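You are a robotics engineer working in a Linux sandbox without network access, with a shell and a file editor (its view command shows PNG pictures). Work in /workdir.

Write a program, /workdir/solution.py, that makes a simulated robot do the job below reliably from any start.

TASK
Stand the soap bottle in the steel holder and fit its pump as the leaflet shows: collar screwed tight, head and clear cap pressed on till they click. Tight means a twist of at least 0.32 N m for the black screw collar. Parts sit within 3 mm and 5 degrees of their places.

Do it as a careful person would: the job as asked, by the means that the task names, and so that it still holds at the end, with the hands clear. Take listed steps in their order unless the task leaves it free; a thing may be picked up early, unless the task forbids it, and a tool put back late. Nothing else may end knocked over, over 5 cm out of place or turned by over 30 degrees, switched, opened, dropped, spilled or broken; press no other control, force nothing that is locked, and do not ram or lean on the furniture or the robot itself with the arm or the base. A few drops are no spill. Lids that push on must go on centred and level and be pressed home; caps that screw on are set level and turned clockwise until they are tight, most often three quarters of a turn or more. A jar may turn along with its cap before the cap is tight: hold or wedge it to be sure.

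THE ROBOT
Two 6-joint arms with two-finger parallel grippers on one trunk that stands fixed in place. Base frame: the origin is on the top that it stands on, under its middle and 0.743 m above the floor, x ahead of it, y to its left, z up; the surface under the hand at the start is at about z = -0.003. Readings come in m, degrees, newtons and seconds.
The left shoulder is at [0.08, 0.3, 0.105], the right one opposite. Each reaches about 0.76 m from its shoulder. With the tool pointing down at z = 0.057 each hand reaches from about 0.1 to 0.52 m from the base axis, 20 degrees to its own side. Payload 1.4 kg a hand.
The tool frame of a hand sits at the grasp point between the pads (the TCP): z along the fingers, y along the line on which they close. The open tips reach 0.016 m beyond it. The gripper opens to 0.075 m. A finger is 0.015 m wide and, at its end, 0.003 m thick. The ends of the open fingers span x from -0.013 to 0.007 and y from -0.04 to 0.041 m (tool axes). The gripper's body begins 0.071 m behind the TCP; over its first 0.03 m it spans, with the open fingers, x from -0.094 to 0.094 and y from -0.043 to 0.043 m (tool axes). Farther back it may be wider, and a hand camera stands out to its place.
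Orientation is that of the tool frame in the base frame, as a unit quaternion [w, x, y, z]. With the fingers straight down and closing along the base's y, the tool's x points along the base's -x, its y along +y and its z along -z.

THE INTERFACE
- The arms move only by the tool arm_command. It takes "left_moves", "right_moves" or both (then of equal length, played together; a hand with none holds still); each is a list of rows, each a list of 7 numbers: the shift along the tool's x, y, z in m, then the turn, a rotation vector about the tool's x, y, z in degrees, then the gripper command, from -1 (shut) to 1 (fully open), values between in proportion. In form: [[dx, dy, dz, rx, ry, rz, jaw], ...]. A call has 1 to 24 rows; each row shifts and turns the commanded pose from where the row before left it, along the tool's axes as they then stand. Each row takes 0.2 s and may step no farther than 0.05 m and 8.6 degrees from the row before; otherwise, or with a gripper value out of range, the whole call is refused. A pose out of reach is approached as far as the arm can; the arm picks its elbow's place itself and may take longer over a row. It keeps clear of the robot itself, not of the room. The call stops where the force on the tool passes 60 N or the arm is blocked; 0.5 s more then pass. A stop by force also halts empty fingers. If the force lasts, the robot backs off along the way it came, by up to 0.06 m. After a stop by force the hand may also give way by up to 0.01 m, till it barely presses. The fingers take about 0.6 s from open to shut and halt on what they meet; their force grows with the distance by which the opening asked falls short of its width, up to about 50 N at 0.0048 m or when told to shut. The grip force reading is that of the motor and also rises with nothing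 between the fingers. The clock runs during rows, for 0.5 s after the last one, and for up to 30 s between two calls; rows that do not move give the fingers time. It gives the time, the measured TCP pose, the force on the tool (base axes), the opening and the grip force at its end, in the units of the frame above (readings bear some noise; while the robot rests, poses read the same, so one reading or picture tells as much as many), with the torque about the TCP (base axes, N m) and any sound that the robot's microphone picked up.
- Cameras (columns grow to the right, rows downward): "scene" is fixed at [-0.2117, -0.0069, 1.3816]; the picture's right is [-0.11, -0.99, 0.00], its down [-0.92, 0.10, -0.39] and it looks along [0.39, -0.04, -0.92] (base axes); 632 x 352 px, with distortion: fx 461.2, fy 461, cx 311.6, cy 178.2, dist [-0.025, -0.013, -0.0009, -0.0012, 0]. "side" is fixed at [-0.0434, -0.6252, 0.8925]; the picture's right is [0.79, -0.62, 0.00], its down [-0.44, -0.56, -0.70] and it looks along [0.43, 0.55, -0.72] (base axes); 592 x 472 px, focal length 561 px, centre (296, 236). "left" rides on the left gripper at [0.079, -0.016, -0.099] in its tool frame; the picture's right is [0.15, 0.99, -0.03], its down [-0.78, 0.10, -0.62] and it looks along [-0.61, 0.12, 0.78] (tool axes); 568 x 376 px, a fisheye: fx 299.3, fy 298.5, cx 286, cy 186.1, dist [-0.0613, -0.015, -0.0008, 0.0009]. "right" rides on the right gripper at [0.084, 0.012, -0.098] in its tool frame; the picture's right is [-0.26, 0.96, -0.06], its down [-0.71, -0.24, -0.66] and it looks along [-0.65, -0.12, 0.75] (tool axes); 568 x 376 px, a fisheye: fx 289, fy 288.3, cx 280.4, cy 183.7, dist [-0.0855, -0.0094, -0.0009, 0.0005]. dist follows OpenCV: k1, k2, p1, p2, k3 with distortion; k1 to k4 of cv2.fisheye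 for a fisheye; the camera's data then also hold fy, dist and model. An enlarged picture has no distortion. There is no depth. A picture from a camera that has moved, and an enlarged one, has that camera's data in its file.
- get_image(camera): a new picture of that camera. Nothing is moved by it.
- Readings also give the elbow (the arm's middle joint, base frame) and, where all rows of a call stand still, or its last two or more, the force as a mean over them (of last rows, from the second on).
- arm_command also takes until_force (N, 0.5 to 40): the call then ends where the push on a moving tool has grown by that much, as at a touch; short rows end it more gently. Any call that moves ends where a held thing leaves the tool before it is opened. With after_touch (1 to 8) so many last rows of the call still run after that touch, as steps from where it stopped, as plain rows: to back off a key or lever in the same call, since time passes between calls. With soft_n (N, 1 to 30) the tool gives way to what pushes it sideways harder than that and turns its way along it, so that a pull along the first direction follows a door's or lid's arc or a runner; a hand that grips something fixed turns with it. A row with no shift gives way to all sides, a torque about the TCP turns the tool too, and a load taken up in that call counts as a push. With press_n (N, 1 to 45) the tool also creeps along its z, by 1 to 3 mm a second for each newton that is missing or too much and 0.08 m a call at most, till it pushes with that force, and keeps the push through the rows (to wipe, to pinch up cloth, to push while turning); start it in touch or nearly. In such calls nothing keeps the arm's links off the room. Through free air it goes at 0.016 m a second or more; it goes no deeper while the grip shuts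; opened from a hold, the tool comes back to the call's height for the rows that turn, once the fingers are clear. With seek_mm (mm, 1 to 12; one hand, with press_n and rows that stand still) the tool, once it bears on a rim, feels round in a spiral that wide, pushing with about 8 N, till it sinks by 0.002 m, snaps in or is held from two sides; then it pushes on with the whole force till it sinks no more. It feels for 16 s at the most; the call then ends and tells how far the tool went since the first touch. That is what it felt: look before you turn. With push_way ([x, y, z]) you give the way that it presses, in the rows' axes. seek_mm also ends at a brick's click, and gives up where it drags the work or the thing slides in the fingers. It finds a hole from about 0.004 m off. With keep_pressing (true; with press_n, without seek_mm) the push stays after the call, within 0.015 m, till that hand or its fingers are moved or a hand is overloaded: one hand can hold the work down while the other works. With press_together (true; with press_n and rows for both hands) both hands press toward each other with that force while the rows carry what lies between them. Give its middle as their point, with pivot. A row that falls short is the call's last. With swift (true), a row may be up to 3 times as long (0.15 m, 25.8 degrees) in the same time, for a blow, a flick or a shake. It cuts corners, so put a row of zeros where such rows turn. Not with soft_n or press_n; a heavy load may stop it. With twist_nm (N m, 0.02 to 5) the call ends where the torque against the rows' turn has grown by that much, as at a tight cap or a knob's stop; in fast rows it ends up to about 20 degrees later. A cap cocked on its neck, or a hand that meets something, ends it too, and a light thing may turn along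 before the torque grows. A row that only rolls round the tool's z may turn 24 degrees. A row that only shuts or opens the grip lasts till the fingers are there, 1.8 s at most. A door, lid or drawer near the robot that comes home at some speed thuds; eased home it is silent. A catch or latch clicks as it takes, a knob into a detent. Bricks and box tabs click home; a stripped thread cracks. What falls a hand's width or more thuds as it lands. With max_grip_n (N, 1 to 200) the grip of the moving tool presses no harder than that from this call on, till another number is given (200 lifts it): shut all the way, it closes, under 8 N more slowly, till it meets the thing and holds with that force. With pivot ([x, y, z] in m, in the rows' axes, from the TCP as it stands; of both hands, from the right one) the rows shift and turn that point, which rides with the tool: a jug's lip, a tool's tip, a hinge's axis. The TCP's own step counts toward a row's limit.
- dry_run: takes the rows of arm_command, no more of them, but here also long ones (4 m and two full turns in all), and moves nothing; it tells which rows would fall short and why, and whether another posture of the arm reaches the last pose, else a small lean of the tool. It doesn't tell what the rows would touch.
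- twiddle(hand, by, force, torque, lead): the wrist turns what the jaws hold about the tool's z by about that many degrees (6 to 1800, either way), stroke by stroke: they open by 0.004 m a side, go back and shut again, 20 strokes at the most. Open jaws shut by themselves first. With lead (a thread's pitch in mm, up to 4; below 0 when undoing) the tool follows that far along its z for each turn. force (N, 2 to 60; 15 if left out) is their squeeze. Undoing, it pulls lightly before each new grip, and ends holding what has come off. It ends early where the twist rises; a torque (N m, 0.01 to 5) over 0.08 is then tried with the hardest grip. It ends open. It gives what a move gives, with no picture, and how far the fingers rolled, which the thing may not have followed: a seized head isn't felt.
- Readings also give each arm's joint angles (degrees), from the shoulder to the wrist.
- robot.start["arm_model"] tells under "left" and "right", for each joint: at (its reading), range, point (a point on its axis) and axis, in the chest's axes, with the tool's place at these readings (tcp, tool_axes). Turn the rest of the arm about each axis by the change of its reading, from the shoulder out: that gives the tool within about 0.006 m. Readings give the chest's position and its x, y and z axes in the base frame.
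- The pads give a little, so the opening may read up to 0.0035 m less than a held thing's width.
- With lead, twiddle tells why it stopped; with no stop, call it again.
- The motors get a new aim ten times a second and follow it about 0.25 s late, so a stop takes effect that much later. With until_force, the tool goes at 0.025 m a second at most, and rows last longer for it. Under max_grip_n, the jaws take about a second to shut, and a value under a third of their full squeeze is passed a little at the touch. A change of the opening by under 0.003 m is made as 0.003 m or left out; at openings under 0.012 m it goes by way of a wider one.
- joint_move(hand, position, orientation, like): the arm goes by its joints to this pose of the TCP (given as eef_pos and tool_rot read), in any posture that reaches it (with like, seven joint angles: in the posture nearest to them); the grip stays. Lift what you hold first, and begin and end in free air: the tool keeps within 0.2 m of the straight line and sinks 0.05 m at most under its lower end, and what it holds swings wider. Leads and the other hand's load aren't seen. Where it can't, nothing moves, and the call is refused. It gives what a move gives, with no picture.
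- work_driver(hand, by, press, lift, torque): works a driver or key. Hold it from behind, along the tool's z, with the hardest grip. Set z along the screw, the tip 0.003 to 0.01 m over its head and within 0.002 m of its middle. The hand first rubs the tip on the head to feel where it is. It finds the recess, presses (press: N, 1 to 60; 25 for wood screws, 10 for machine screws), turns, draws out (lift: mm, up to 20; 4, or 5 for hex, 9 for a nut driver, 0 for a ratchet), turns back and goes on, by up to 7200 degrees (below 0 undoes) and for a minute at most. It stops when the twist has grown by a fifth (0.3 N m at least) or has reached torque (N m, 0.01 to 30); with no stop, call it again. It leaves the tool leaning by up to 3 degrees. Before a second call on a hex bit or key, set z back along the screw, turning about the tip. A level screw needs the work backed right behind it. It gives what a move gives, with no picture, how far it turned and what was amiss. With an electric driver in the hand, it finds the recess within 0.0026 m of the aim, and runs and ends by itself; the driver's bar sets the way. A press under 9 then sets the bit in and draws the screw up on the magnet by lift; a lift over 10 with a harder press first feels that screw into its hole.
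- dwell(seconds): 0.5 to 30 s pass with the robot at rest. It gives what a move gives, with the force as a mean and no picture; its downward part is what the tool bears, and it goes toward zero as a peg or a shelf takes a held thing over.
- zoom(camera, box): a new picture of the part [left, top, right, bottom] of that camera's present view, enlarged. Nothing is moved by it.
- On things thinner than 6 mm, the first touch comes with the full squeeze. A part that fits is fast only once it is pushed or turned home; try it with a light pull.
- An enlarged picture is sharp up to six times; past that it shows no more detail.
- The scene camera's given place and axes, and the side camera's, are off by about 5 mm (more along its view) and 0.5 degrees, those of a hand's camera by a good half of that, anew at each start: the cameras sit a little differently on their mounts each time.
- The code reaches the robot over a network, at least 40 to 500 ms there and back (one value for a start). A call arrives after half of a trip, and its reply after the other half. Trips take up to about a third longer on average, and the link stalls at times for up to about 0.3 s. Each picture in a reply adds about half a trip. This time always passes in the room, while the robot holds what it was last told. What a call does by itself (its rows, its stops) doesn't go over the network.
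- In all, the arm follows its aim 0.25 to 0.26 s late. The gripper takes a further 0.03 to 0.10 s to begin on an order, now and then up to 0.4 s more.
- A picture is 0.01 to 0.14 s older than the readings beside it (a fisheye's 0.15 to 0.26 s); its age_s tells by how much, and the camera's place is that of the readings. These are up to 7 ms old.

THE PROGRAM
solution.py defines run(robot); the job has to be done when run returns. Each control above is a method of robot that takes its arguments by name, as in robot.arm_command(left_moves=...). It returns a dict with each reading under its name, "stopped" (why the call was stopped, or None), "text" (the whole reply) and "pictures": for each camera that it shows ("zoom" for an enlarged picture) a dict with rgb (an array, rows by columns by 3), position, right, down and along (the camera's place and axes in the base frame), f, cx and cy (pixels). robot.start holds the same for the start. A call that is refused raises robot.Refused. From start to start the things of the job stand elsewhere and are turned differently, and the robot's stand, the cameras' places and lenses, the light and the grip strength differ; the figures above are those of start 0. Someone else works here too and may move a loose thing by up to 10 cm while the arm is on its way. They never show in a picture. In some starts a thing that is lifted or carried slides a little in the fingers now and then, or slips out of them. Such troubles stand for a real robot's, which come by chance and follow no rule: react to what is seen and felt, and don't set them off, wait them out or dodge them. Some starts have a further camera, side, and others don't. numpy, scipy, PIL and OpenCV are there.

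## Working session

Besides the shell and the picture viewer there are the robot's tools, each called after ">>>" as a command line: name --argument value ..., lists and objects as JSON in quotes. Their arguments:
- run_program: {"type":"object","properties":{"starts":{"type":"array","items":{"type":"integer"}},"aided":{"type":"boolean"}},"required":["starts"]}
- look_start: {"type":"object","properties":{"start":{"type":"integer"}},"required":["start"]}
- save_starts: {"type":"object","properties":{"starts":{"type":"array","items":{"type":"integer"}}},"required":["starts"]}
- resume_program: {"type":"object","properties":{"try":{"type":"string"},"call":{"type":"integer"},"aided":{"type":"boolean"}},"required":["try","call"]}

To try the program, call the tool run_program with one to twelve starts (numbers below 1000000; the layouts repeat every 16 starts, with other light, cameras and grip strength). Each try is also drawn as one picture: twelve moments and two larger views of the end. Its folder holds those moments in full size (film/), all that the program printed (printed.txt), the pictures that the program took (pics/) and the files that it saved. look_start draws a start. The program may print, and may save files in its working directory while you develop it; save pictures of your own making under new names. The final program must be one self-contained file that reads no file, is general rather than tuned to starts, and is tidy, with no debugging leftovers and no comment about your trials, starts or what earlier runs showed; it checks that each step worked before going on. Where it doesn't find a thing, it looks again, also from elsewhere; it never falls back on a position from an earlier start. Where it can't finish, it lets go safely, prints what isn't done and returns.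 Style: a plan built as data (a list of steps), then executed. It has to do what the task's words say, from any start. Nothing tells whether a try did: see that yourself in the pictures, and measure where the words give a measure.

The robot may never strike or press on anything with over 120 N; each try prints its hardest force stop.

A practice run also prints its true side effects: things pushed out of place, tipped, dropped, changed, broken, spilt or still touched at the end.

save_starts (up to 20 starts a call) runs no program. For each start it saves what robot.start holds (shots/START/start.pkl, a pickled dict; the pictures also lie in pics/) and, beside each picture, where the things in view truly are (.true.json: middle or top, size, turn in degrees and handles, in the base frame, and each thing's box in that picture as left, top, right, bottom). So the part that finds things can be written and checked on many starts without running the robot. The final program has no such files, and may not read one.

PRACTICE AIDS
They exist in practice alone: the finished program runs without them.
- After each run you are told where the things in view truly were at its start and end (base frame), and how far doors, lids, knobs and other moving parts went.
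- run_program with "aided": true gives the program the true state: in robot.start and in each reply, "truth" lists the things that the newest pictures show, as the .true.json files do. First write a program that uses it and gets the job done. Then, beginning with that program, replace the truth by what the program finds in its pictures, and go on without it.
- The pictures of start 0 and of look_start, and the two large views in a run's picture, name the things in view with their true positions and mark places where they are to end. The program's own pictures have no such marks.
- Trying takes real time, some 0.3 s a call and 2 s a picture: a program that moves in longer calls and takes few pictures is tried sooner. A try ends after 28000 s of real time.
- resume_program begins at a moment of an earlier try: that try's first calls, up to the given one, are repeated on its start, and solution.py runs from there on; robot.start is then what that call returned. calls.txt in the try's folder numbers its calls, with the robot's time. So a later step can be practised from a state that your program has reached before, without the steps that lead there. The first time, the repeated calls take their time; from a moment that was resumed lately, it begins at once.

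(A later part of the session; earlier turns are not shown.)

View /workdir/v/a.png

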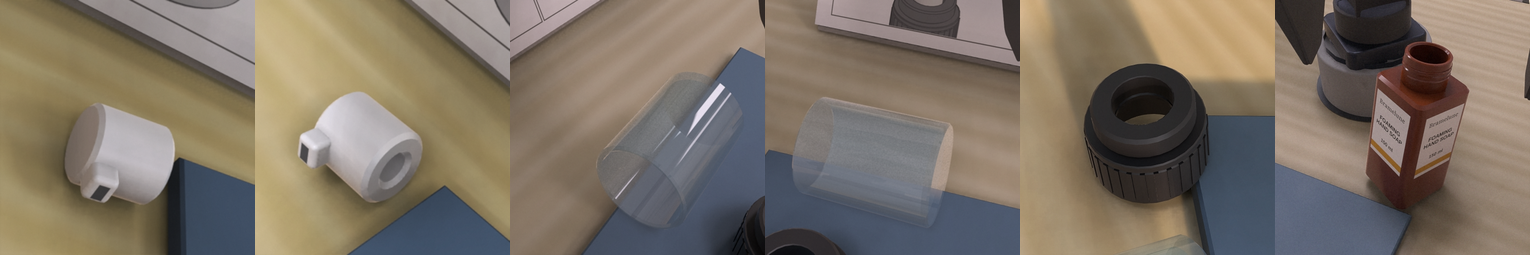

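```bash
cd /workdir; wc -l src/*.py dev/*.py; cat src/00_head.py src/10_geom.py src/30_view.py
```

```text
    19 src/00_head.py
   100 src/10_geom.py
   143 src/30_view.py
   228 src/40_shape.py
    99 src/50_fit.py
   173 src/55_arm.py
   110 src/60_things.py
   141 src/70_bench.py
    64 src/75_survey.py
    96 src/80_calib.py
    52 dev/base.py
    71 dev/cal0.py
    26 dev/cal1.py
    27 dev/dbg.py
    55 dev/fing.py
    63 dev/geo.py
    22 dev/geo2.py
    18 dev/geo3.py
    30 dev/kin.py
  1191 dev/lib.py
    16 dev/mont.py
    14 dev/mosaic.py
     5 dev/pick.py
    13 dev/rect.py
    10 dev/show.py
     5 dev/t.py
    19 dev/tr.py
    69 dev/vis0.py
    27 dev/x1.py
    17 dev/x10.py
    11 dev/x11.py
    16 dev/x12.py
    13 dev/x13.py
    25 dev/x14.py
    24 dev/x2.py
    35 dev/x3.py
    18 dev/x4.py
    18 dev/x5.py
    12 dev/x6.py
    18 dev/x7.py
    18 dev/x8.py
    19 dev/x9.py
   107 dev/xlib.py
  3257 total
"""Stands the soap bottle in the steel holder and fits pump, collar, head and clear cap."""
import functools
import itertools
import math
from collections import namedtuple

import cv2
import numpy as np
from numpy.linalg import inv, norm
from scipy.spatial import ConvexHull
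from scipy.spatial.transform import Rotation

MM = 0.001
DEG = math.pi / 180
UP = np.array([0.0, 0.0, 1.0])


class Setback(Exception):
    """A step did not work; it may be tried again."""
# ---------------------------------------------------------------- poses (4 x 4 matrices)

def turn(vector):
    """The pose that turns by a rotation vector."""
    result = np.eye(4)
    result[:3, :3] = cv2.Rodrigues(np.array(vector, float))[0]
    return result


def shift(x=0.0, y=0.0, z=0.0):
    result = np.eye(4)
    result[:3, 3] = x, y, z
    return result


def turn_x(angle):
    return turn([angle, 0, 0])


def turn_y(angle):
    return turn([0, angle, 0])


def turn_z(angle):
    return turn([0, 0, angle])


def scaled(factor):
    return np.diag([factor, factor, factor, 1.0])


def place(pose):
    return pose[:3, 3].copy()


def axis(pose, index=2):
    return pose[:3, index].copy()


def at(point, pose):
    """The orientation of a pose, put at a point."""
    result = pose.copy()
    result[:3, 3] = point
    return result


def apply(pose, points):
    return np.asarray(points) @ pose[:3, :3].T + pose[:3, 3]


def from_steps(steps):
    """The pose for three shifts and a rotation vector."""
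    return at(steps[:3], turn(steps[3:6]))


def to_steps(pose):
    return np.r_[pose[:3, 3], Rotation.from_matrix(pose[:3, :3]).as_rotvec()]


def about(point, rotation):
    """A rotation carried out about a point."""
    return shift(*point) @ rotation @ shift(*-np.asarray(point))


def unit(vectors):
    return vectors / (norm(vectors, axis=-1, keepdims=True) + 1e-12)


def angle_between(a, b):
    return math.atan2(norm(np.cross(a, b)), np.dot(a, b))


def align(a, b):
    """The smallest rotation that takes direction a to direction b."""
    normal = np.cross(a, b)
    if norm(normal) < 1e-9:
        normal = np.cross(a, np.roll(a, 1) + [0.1, 0.2, 0.4])
    return turn(unit(normal) * angle_between(a, b))


def heading(vector):
    return math.atan2(vector[1], vector[0])


def wrap(angle, period=2 * math.pi):
    return (angle + period / 2) % period - period / 2


def straight(start, end, step, step_angle=6 * DEG):
    """Poses along the straight way from start (left out) to end."""
    rotation = to_steps(inv(start) @ end)[3:]
    way = place(end) - place(start)
    count = int(max(norm(way) / step, norm(rotation) / step_angle)) + 1
    return [at(place(start) + way * part, start @ turn(rotation * part))
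            for part in np.arange(1, count + 1) / count]


def hand_pose(point, facing, lean=0.0, roll=0.0):
    """A tool pose: fingers down, then leant so that they point toward the heading `facing`."""
    return at(point, turn_z(facing) @ turn_y(math.pi - lean) @ turn_z(roll))
# ---------------------------------------------------------------- pictures

def camera_pose(picture):
    pose = shift(*picture["position"])
    axes = np.array([picture["right"], picture["down"], picture["along"]]).T
    pose[:3, :3] = Rotation.from_matrix(axes).as_matrix()
    return pose


def lens_pixels(lens, points):
    """The pixels of points that are given in a camera's own frame."""
    points = np.asarray(points)
    across = norm(points[..., :2], axis=-1) + 1e-12
    if lens.get("model") == "fisheye":
        radius = np.arctan2(across, points[..., 2])
        radius = radius * np.polyval([*lens["dist"][::-1], 1], np.minimum(radius, 1.3) ** 2)
    else:
        radius = across / np.maximum(points[..., 2], 1e-3)
        if "dist" in lens:
            radius = radius * np.polyval([*lens["dist"][1::-1], 1], np.minimum(radius, 1.0) ** 2)
    focal = [lens["f"], lens.get("fy", lens["f"])]
    return points[..., :2] * (radius / across)[..., None] * focal + [lens["cx"], lens["cy"]]


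def zoom_on(robot, name, lens, pose, point, radius):
    """An enlarged picture that holds a ball about a point."""
    middle = apply(inv(pose), point)
    right = unit(np.cross([0, 1, 0], middle))
    down = unit(np.cross(middle, right))
    pixels = lens_pixels(lens, middle + radius * np.array([right, -right, down, -down]))
    size = np.array(lens["rgb"].shape[1::-1])
    low = np.clip(pixels.min(0), 0, size - 30)
    high = np.clip(pixels.max(0), low + 30, size)
    return robot.zoom(camera=name, box=[*low.tolist(), *high.tolist()])["pictures"]["zoom"]


class View:
    """A picture with the pose of its camera, and the edges in it."""

    DIRECTIONS = 12

    def __init__(self, picture, pose, riders=(), fixtures=()):
        """Riders move with the camera and fixtures don't; both hide things, each with a margin."""
        self.lens, self.pose, self.rgb = picture, pose, picture["rgb"]
        self.riders, self.fixtures, self.maps = list(riders), list(fixtures), {}
        self.size = np.array(self.rgb.shape[1::-1])
        self.tones = np.log(self.rgb.astype(np.float32) + np.float32(0.15 * self.rgb.mean() + 4))
        self.smooth = cv2.GaussianBlur(self.tones, (0, 0), 0.9)
        self.open = np.ones(self.rgb.shape[:2], np.float32)

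    def blank(self, bodies, margin):
        """Leaves what the bodies cover out of later searches; of flat ones, just their rims."""
        for body in bodies:
            for corners in body.shape.corners:
                pixels = np.clip(self.pixels(apply(body.frame, corners)), -9000, 9000)
                outline = cv2.convexHull(pixels.astype(np.int32))
                cv2.polylines(self.open, [outline, np.int32(pixels[-4:])], True, 0, 2 * margin + 1)
                if np.ptp(corners[:, 2]) > np.ptp(corners[:, 0]) / 15:
                    cv2.fillConvexPoly(self.open, outline, 0)
        self.maps = {}

    def screens(self, pose):
        """What hides things from the camera at that pose."""
        return self.fixtures + [(Body(body.shape, pose @ body.frame), margin)
                                for body, margin in self.riders]

    def pixels(self, points):
        return lens_pixels(self.lens, apply(inv(self.pose), points))

    def holds(self, pixels, border=3):
        return np.all((pixels >= border) & (pixels < self.size - 1 - border), axis=-1)

    def rays(self, pixels):
        """The directions of the pixels of an enlarged picture."""
        flat = (np.asarray(pixels) - [self.lens["cx"], self.lens["cy"]]) / self.lens["f"]
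        return unit(flat @ self.pose[:3, :2].T + self.pose[:3, 2])

    def on_level(self, pixels, height):
        rays, eye = self.rays(pixels), place(self.pose)
        return eye + rays * (height - eye[2]) / rays[..., 2:]

    def magnification(self, point):
        """Pixels to the metre at a point."""
        return self.lens["f"] / max(apply(inv(self.pose), point)[2], 0.02)

    def nearest_edges(self, pixels, normals, reach):
        """For each pixel, how far along its normal the likeliest edge lies, and how clear it is."""
        steps = np.arange(-int(reach) - 2, int(reach) + 3)
        along = normals[:, ::-1] * [1, -1]
        profiles = np.mean([sample(self.smooth, (pixels + side * along)[:, None]
                                   + steps[:, None] * normals[:, None])
                            for side in (-3, -1, 1, 3)], axis=0)
        slope = norm(profiles[:, 2:] - profiles[:, :-2], axis=2)
        before, here, after = slope[:, :-2], slope[:, 1:-1], slope[:, 2:]
        peak = 0.5 * (before - after) / np.minimum(before - 2 * here + after, -1e-6)
        offsets = steps[2:-2] + np.clip(peak, -0.5, 0.5)
        clear = here ** 2 / (here ** 2 + 0.03 ** 2) * ((here >= before) & (here >= after))
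        best = np.arange(len(pixels)), np.argmax(clear * np.exp(-(offsets / reach) ** 2), axis=1)
        return offsets[best], clear[best] * self.holds(pixels)

    def edge_maps(self, shrink):
        """For each direction, where the shrunk picture has a thin edge across it (0 to 1)."""
        if shrink in self.maps:
            return self.maps[shrink]
        small = cv2.GaussianBlur(shrunk(self.tones, shrink), (0, 0), 0.7)
        dx, dy = (cv2.Scharr(small, -1, *order, scale=1 / 16) for order in ((1, 0), (0, 1)))
        xx, yy, xy = (dx * dx).sum(2), (dy * dy).sum(2), (dx * dy).sum(2)
        direction = 0.5 * np.arctan2(2 * xy, xx - yy)
        slope = np.sqrt(xx + yy)
        grid = np.dstack(np.meshgrid(np.arange(slope.shape[1]), np.arange(slope.shape[0])))
        across = np.dstack([np.cos(direction), np.sin(direction)])
        crest = slope >= np.maximum(sample(slope, grid + across), sample(slope, grid - across))
        beside = np.minimum(sample(slope, grid + 2.5 * across), sample(slope, grid - 2.5 * across))
        sharp = np.maximum(slope - beside, 0) ** 2
        clear = crest * sharp / (sharp + 0.04 ** 2)
        maps = []
        for index in range(self.DIRECTIONS):
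            off = wrap(direction - index * math.pi / self.DIRECTIONS, math.pi)
            facing = (clear * np.exp(-(off / (20 * DEG)) ** 2)).astype(np.float32)
            maps.append(np.minimum(2.3 * cv2.GaussianBlur(facing, (0, 0), 0.9), 1))
        self.maps[shrink] = np.array(maps) * shrunk(self.open, shrink)
        return self.maps[shrink]

    def patches(self, colour, shrink):
        """A shrunk picture whose sum over a patch is the length of that part of its border where
        the inside is nearer to a colour than the outside."""
        if (colour, shrink) not in self.maps:
            tones = cv2.GaussianBlur(shrunk(self.tones, shrink), (0, 0), 1.0)
            unlike = norm(tones - np.median(tones[::4, ::4], axis=(0, 1)) - np.float32(colour), axis=2)
            dx, dy = (cv2.Scharr(unlike, -1, *order, scale=1 / 32) for order in ((1, 0), (0, 1)))
            weight = shrunk(self.open, shrink) / np.sqrt(dx * dx + dy * dy + 0.02 ** 2)
            self.maps[colour, shrink] = np.gradient(dx * weight, axis=1) + np.gradient(dy * weight, axis=0)
        return self.maps[colour, shrink]


def sample(image, pixels):
    """An image's values at a grid of pixels."""
    return cv2.remap(image, np.asarray(pixels, np.float32), None, cv2.INTER_LINEAR,
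                     borderMode=cv2.BORDER_REPLICATE)


def shrunk(image, shrink):
    return cv2.resize(image, None, fx=1 / shrink, fy=1 / shrink, interpolation=cv2.INTER_AREA)
```

```bash
cd /workdir; cat src/40_shape.py src/50_fit.py
```

```text
# ---------------------------------------------------------------- shapes (measures in mm)

Body = namedtuple("Body", "shape frame")  # the frame is a pose that may also scale
POST = np.array([-34.0, 43.5, 108.7])  # the top of the post on its board


def ring(radius, height, count=32):
    angles = (np.arange(count) + 0.5) * 2 * math.pi / count
    return np.c_[radius * np.cos(angles), radius * np.sin(angles), np.full(count, height)]


def oblong(half_x, half_y, height):
    return np.array([[1, 1, 1], [-1, 1, 1], [-1, -1, 1], [1, -1, 1]]) * [half_x, half_y, height]


def block(xs, ys, zs):
    return np.array(list(itertools.product(xs, ys, zs)), float)


class Shape:
    """Convex solids that hide and collide, and the edges that show in a picture."""

    def __init__(self, opaque=True, berth=0.0):
        """The berth is the extra room that the shape wants round it when it moves."""
        self.opaque, self.berth = opaque, berth * MM
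        self.points, self.tangents = np.zeros((0, 3)), np.zeros((0, 3))
        self.walls, self.solids, self.corners = [], [], []

    def solid(self, *corners):
        corners = np.vstack(corners) * MM
        self.corners.append(corners)
        self.solids.append(np.unique(ConvexHull(corners).equations.round(7), axis=0))
        return self

    def edge(self, points, tangents):
        self.points = np.vstack([self.points, points * MM])
        self.tangents = np.vstack([self.tangents, unit(tangents + 0 * points)])
        return self

    def line(self, start, end, count):
        way = np.subtract(end, start)
        return self.edge(start + np.outer((np.arange(count) + 0.5) / count, way), way)

    def loop(self, corners, count):
        for start, end in zip(corners, np.roll(corners, 1, axis=0)):
            self.line(start, end, count)
        return self

    def circle(self, radius, height):
        points = ring(radius, height, 48 if radius > 6 else 24)
        return self.edge(points, np.cross(UP, points))

    def lathe(self, *profile):
        """A convex turned body through (radius, height) pairs."""
        for point in profile:
            self.circle(*point)
        self.walls += [np.array(pair) * MM for pair in zip(profile, profile[1:])
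                       if abs(pair[1][1] - pair[0][1]) > 3]
        return self.solid(*[ring(*point) for point in profile])

    def outline(self, eye):
        """Points and tangents of all edges, with the outlines of round walls as an eye sees them."""
        points, tangents = [self.points], [self.tangents]
        distance = math.hypot(*eye[:2])
        for wall, side in itertools.product(self.walls, (1, -1)):
            if distance > 1.2 * wall[0, 0]:
                angle = heading(eye) + side * math.acos(wall[0, 0] / distance)
                start, end = wall[:, [0, 0, 1]] * [math.cos(angle), math.sin(angle), 1]
                count = 14 if norm(end - start) > 12 * MM else 6
                points.append(start + np.outer((np.arange(count) + 0.5) / count, end - start))
                tangents.append(np.tile(unit(end - start), (count, 1)))
        return np.vstack(points), np.vstack(tangents)

    def hides(self, points, eye, margin):
        """Which points lie behind a solid that is grown by the margin."""
        hidden = np.zeros(len(points), bool)
        for planes in self.solids:
            here = points @ planes[:, :3].T + planes[:, 3] - margin
            there = planes[:, :3] @ eye + planes[:, 3] - margin
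            cut = here / (here - there + 1e-15)
            enters = np.where(here > 0, np.where(there > 0, 2, cut), 0).max(axis=1)
            leaves = np.where((here <= 0) & (there > 0), cut, 1).min(axis=1)
            hidden |= enters < leaves
        return hidden

    def middle(self):
        corners = np.vstack(self.corners)
        return (corners.min(axis=0) + corners.max(axis=0)) / 2

    def radius(self):
        return norm(np.vstack(self.corners) - self.middle, axis=1).max()

    def skin(self):
        """Points spread over the surface, corners first."""
        shares = np.array([(a, b, 12 - a - b) for a in range(13) for b in range(13 - a)]) / 12
        points = np.vstack(self.corners + [(shares @ corners[ConvexHull(corners).simplices])
                                           .reshape(-1, 3) for corners in self.corners])
        kept, spacing = [], 7 * MM + 1.2 * self.berth
        while len(points):
            kept.append(points[0])
            points = points[norm(points - points[0], axis=1) > spacing]
        return np.array(kept)

    def gaps(self, points):
        """About how far each point lies outside the solids."""
        return np.min([(points @ planes[:, :3].T + planes[:, 3]).max(axis=1)
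                       for planes in self.solids], axis=0)


def holder_shape():
    shape = Shape().lathe((53, 4.5), (53, 30.5), (51.5, 32)).solid(ring(50, 0), ring(50, 5))
    return shape.loop(oblong(24.8, 24.8, 32), 14)


def bottle_shape():
    shape = Shape().solid(*[oblong(*sides, z) for z in (1, 85) for sides in ((22, 18.6), (18.6, 22))],
                          oblong(20, 18, 87), oblong(18, 20, 87))
    for side in range(4):
        def face(*points, side=side):
            return apply(turn_z(side * 90 * DEG), points)
        for y in (18.6, -18.6):
            shape.line(*face((22, y, 5), (22, y, 82)), 12)
        for x, z in ((22, 85), (20, 87), (22, 1.5)):
            shape.line(*face((x, -17, z), (x, 17, z)), 8)
        shape.loop(face((22.1, -16, 29.8), (22.1, 16, 29.8), (22.1, 16, 78.2), (22.1, -16, 78.2)), 10)
    return shape.lathe((14.3, 87), (14.3, 106)).circle(11.5, 106)


def pump_shape():
    shape = Shape().lathe((2.2, -96), (2.2, -34)).lathe((3.6, -34), (11, -27), (11, 0))
    shape.lathe((14.5, 0), (14.5, 2.4)).lathe((8.65, 3.7), (8.65, 23.8), (7.45, 25))
    return shape.lathe((3.85, 26), (3.85, 39.5), (2.85, 40.5))


def collar_shape():
    shape = Shape().lathe((18.7, 0.3), (18.7, 17), (17.5, 18.4))
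    return shape.lathe((15.95, 19.3), (15.95, 25.05), (15, 26)).circle(9.4, 26)


def head_shape():
    shape = Shape().lathe((10.05, 1.15), (10.05, 19.85), (8.87, 21))
    shape.solid(block((0, 14.35), (-3.8, 3.8), (14.3, 19.35)))
    mouth = oblong(3.8, 2.5, 14.35)[:, [2, 0, 1]] + [0, 0, 16.83]
    for corner in mouth:
        shape.line(corner - [0.5, 0, 0], corner - [4.3, 0, 0], 4)
    return shape.loop(mouth, 5)


def cap_shape():
    shape = Shape(opaque=False).circle(17.6, 0).circle(16.35, 47.05).circle(18.4, 49.6)
    shape.walls += [np.array([[radius, 1], [radius, 47]]) * MM for radius in (18.75, 16.35)]
    return shape.solid(ring(18.75, 0), ring(18.75, 50))


def board_shape():
    shape = Shape().solid(oblong(72.25, 86.75, 0), oblong(72.25, 86.75, 7.6))
    return shape.loop(oblong(72.25, 86.75, 7.6), 30).loop(oblong(72.25, 86.75, 0), 15)


def rack_shape():
    """The board with the post in which the pump waits."""
    top, foot = (oblong(21, 21, z) + [*POST[:2], 0] for z in (POST[2], 7.6))
    shape = board_shape().solid(top, foot).loop(top, 20)
    for corners in zip(top, foot):
        shape.line(*corners, 20)
    return shape


def leaflet_shape():
    """The leaflet on its wedge, at its largest; the edges are those near its left front corner."""
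    side = np.array([[0, 0, 0], [0, 210, 292]])
    slope = unit(side[1])
    shape = Shape().solid(side, side + [460, 0, 0], [[40, 210, 0], [420, 210, 0]])
    shape.line(side[0], [170, 0, 0], 40).line(side[0], 130 * slope, 40)
    panel = [[x, -0.5, 0] + up * slope for x, up in ((9.5, 6.5), (110, 6.5), (110, 133), (9.5, 133))]
    return shape.loop(panel, 12)


def finger_shape():
    """One finger in the tool's frame, its pad at y = 0."""
    tip, waist = block((-5, 7), (0, 2.8), (16,)), block((-28, 7), (0.8, 7.6), (-12,))
    shape = Shape(berth=1).solid(tip, waist).solid(waist, block((-75, 7), (3, 25), (-55, -70)))
    return shape.solid(block((-110, -70), (3, 22), (-52, -70)))


def finger_edges(wide_open):
    """The edges of a finger that its hand's camera sees against the background."""
    shape = Shape().line((7, 3.14, 13), (7, 7.02, -9), 12).line((7, 9.98, -18), (7.1, 23.2, -50), 20)
    if wide_open:
        shape.line((4, 0.1, 15.1), (-3, 0.1, 15.1), 8).line((-6.6, -0.2, 12), (-31.3, 0.9, -15), 20)
    return shape.line((6.1, 0.3, 16), (6.1, 1.9, 16), 4)


def both_fingers(shape, tool, opening):
    return [Body(shape, tool @ np.diag([1, side, 1, 1]) @ shift(y=opening / 2)) for side in (1, -1)]


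def hand_shape(mount):
    """The gripper's body, its motor and its camera, in the tool's frame."""
    camera = apply(mount, block((-13, 13), (-13, 13), (-36, -4)) * MM) / MM
    shape = Shape(berth=5).solid(block((-110, 5), (-60, 60), (-70, -92)))
    shape.solid(ring(30, -90, 10) - [44, 0, 0], ring(30, -200, 10) - [44, 0, 0])
    return shape.solid(camera, block((-15,), (-7, 7), (-106, -128)))


def link_shapes():
    """Upper arm, forearm and wrist, each in the frame of the joint before it."""
    def hub(x, z, radius, half):
        return np.vstack([ring(radius, y, 8)[:, [0, 2, 1]] + [x, 0, z] for y in (-half, half)])
    upper = Shape(berth=10).solid(hub(0, 0, 36, 48)).solid(hub(0, 0, 30, 30), hub(0, 264, 30, 30))
    fore = Shape(berth=10).solid(hub(0, 0, 36, 48), hub(40, 60, 32, 34))
    wrist = Shape(berth=10).solid(hub(0, 0, 34, 38), ring(32, 100, 8) + [68, 0, 0],
                                  ring(32, 30, 8) + [68, 0, 0])
    return upper, fore.solid(hub(40, 60, 28, 26), hub(245, 60, 30, 30)), wrist


def stand_shape(bases):
    """The robot's fixed parts: the mast in the middle and the arms' feet."""
    shape = Shape().solid(ring(56, -10, 12), ring(56, 60, 12))
    shape.solid(ring(42, 60, 8), ring(42, 130, 8)).solid(ring(24, 130, 8), ring(24, 600, 8) - [100, 0, 0])
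    for base in bases:
        foot = np.r_[base[:2], 0] / MM
        shape.solid(oblong(42, 108, -10) + foot, oblong(42, 108, 24) + foot)
        shape.solid(ring(42, 24, 10) + foot, ring(42, 80, 10) + foot)
    return shape
# ---------------------------------------------------------------- laying shapes over pictures

Match = namedtuple("Match", "values score scores")


def visible_edges(body, eye, bodies, screens=()):
    """The edge points of a body, and their tangents, that neither bodies nor screens hide."""
    points, tangents = body.shape.outline(apply(inv(body.frame), eye))
    covers = [(other, -0.15 * MM) for other in bodies if other.shape.opaque] + list(screens)
    for other, margin in covers:
        back = inv(other.frame)
        shown = ~other.shape.hides(apply(back @ body.frame, points), apply(back, eye), margin)
        points, tangents = points[shown], tangents[shown]
    return points, tangents


def edge_pixels(lens, frame, points, tangents):
    """Pixels and picture normals of edge points; the frame leads into the camera's."""
    pixels = lens_pixels(lens, apply(frame, points))
    along = unit(lens_pixels(lens, apply(frame, points + 1e-5 * tangents)) - pixels)
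    return pixels, along[:, ::-1] * [1, -1]


def fit(views, arrange, spread, reaches=(8, 5, 3, 2), start=None):
    """Finds the values for which bodies' edges lie best on those of the pictures.

    arrange(values) gives the views' camera poses and the bodies. The values are expected to
    lie within `spread` of zero. Each round looks for edges within its reach, in pixels.
    """
    spread = np.asarray(spread, float)
    values = np.zeros(len(spread)) if start is None else np.array(start, float)
    for number, reach in enumerate((*reaches, None)):
        cameras, bodies = arrange(values)
        if number % 3 == 0:
            edges = {(v, b): visible_edges(body, place(cameras[v]), bodies, view.screens(cameras[v]))
                     for v, view in enumerate(views) for b, body in enumerate(bodies)}
        varied = [arrange(values + 1e-3 * step) for step in np.diag(spread)] if reach else []
        rows, tally = [], np.zeros((len(views), len(bodies), 2))
        for (v, b), (points, tangents) in edges.items():
            view, frame = views[v], inv(cameras[v]) @ bodies[b].frame
            pixels, normals = edge_pixels(view.lens, frame, points, tangents)
            shown = view.holds(pixels)
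            if shown.sum() < 4:
                continue
            points, pixels, normals = points[shown], pixels[shown], normals[shown]
            offsets, clear = view.nearest_edges(pixels, normals, reach or 3)
            seen = apply(frame, points)
            blur = math.hypot(1.1, 0.2 * MM * view.lens["f"] / np.median(norm(seen, axis=1)))
            tally[v, b] = np.sum(clear * np.exp(-(offsets / blur) ** 2)), len(points)
            if reach:
                moved = lens_pixels(view.lens, seen[:, None] + 1e-6 * np.eye(3)) - pixels[:, None]
                slopes = np.einsum("nij,nj->ni", moved, normals) / 1e-6
                changes = np.array([(inv(c[v]) @ o[b].frame - frame)[:3].ravel() for c, o in varied])
                levers = slopes[:, :, None] * np.c_[points, np.ones(len(points))][:, None]
                rows.append(np.c_[levers.reshape(-1, 12) @ changes.T / 1e-3, offsets,
                                  clear / (4 * blur ** 2 + reach ** 2)])
        if rows:
            table = np.vstack(rows)
            slopes, offsets, trust = table[:, :-2], table[:, -2], table[:, -1]
            step = np.zeros(len(spread))
            for _ in range(5):
                weights = trust / (1 + ((slopes @ step - offsets) / (0.35 * reach)) ** 2)
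                step = np.linalg.solve(slopes.T * weights @ slopes + np.eye(len(spread)),
                                       slopes.T @ (weights * offsets) - values / spread)
            values = values + step * spread
    return Match(values, tally[..., 0].sum() / (tally[..., 1].sum() + 10),
                 tally[..., 0] / (tally[..., 1] + 10))


def edge_scores(view, bodies, span, shrink):
    """How well bodies' edges meet a picture's, for each shift within a span of shrunk pixels."""
    maps, window = view.edge_maps(shrink), (2 * span + 1, 2 * span + 1)
    found = [edge_pixels(view.lens, inv(view.pose) @ body.frame,
                         *visible_edges(body, place(view.pose), bodies, view.screens(view.pose)))
             for body in bodies]
    pixels, normals = (np.vstack(part) for part in zip(*found))
    directions = np.round(np.arctan2(normals[:, 1], normals[:, 0]) / math.pi * len(maps)) % len(maps)
    cells = np.c_[directions, (pixels + 0.5) / shrink][view.holds(pixels)].astype(int)
    cells = set(map(tuple, cells.tolist()))
    return sum((cv2.getRectSubPix(maps[direction], window, cell) for direction, *cell in cells),
               np.zeros(window, np.float32)) / (len(cells) + 10)


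def outline_scores(view, body, colour, span, shrink):
    """The same for its outline: along what share of it the inside is nearer to the colour."""
    hull = cv2.convexHull(np.float32(view.pixels(apply(body.frame, body.shape.points)) / shrink))[:, 0]
    low = hull.min(axis=0)
    size = np.minimum(hull.max(axis=0) - low, 200).astype(int) + 2
    stencil = cv2.fillConvexPoly(np.zeros(size[::-1], np.float32), np.int32((hull - low) * 16), 1, 8, 4)
    window = cv2.warpAffine(view.patches(colour, shrink), np.c_[np.eye(2), span + 0.5 - low],
                            size + 2 * span)
    return cv2.matchTemplate(window, stencil, cv2.TM_CCORR) / cv2.arcLength(hull, True)


def summit(scores, shrink):
    """The best of such scores and its shift in pixels, small shifts being favoured a little."""
    away = np.linspace(-1, 1, len(scores)) ** 2
    _, best, _, where = cv2.minMaxLoc(scores * (1 - 0.04 * (away + away[:, None])))
    return best, (np.array(where) - len(scores) // 2) * shrink
```

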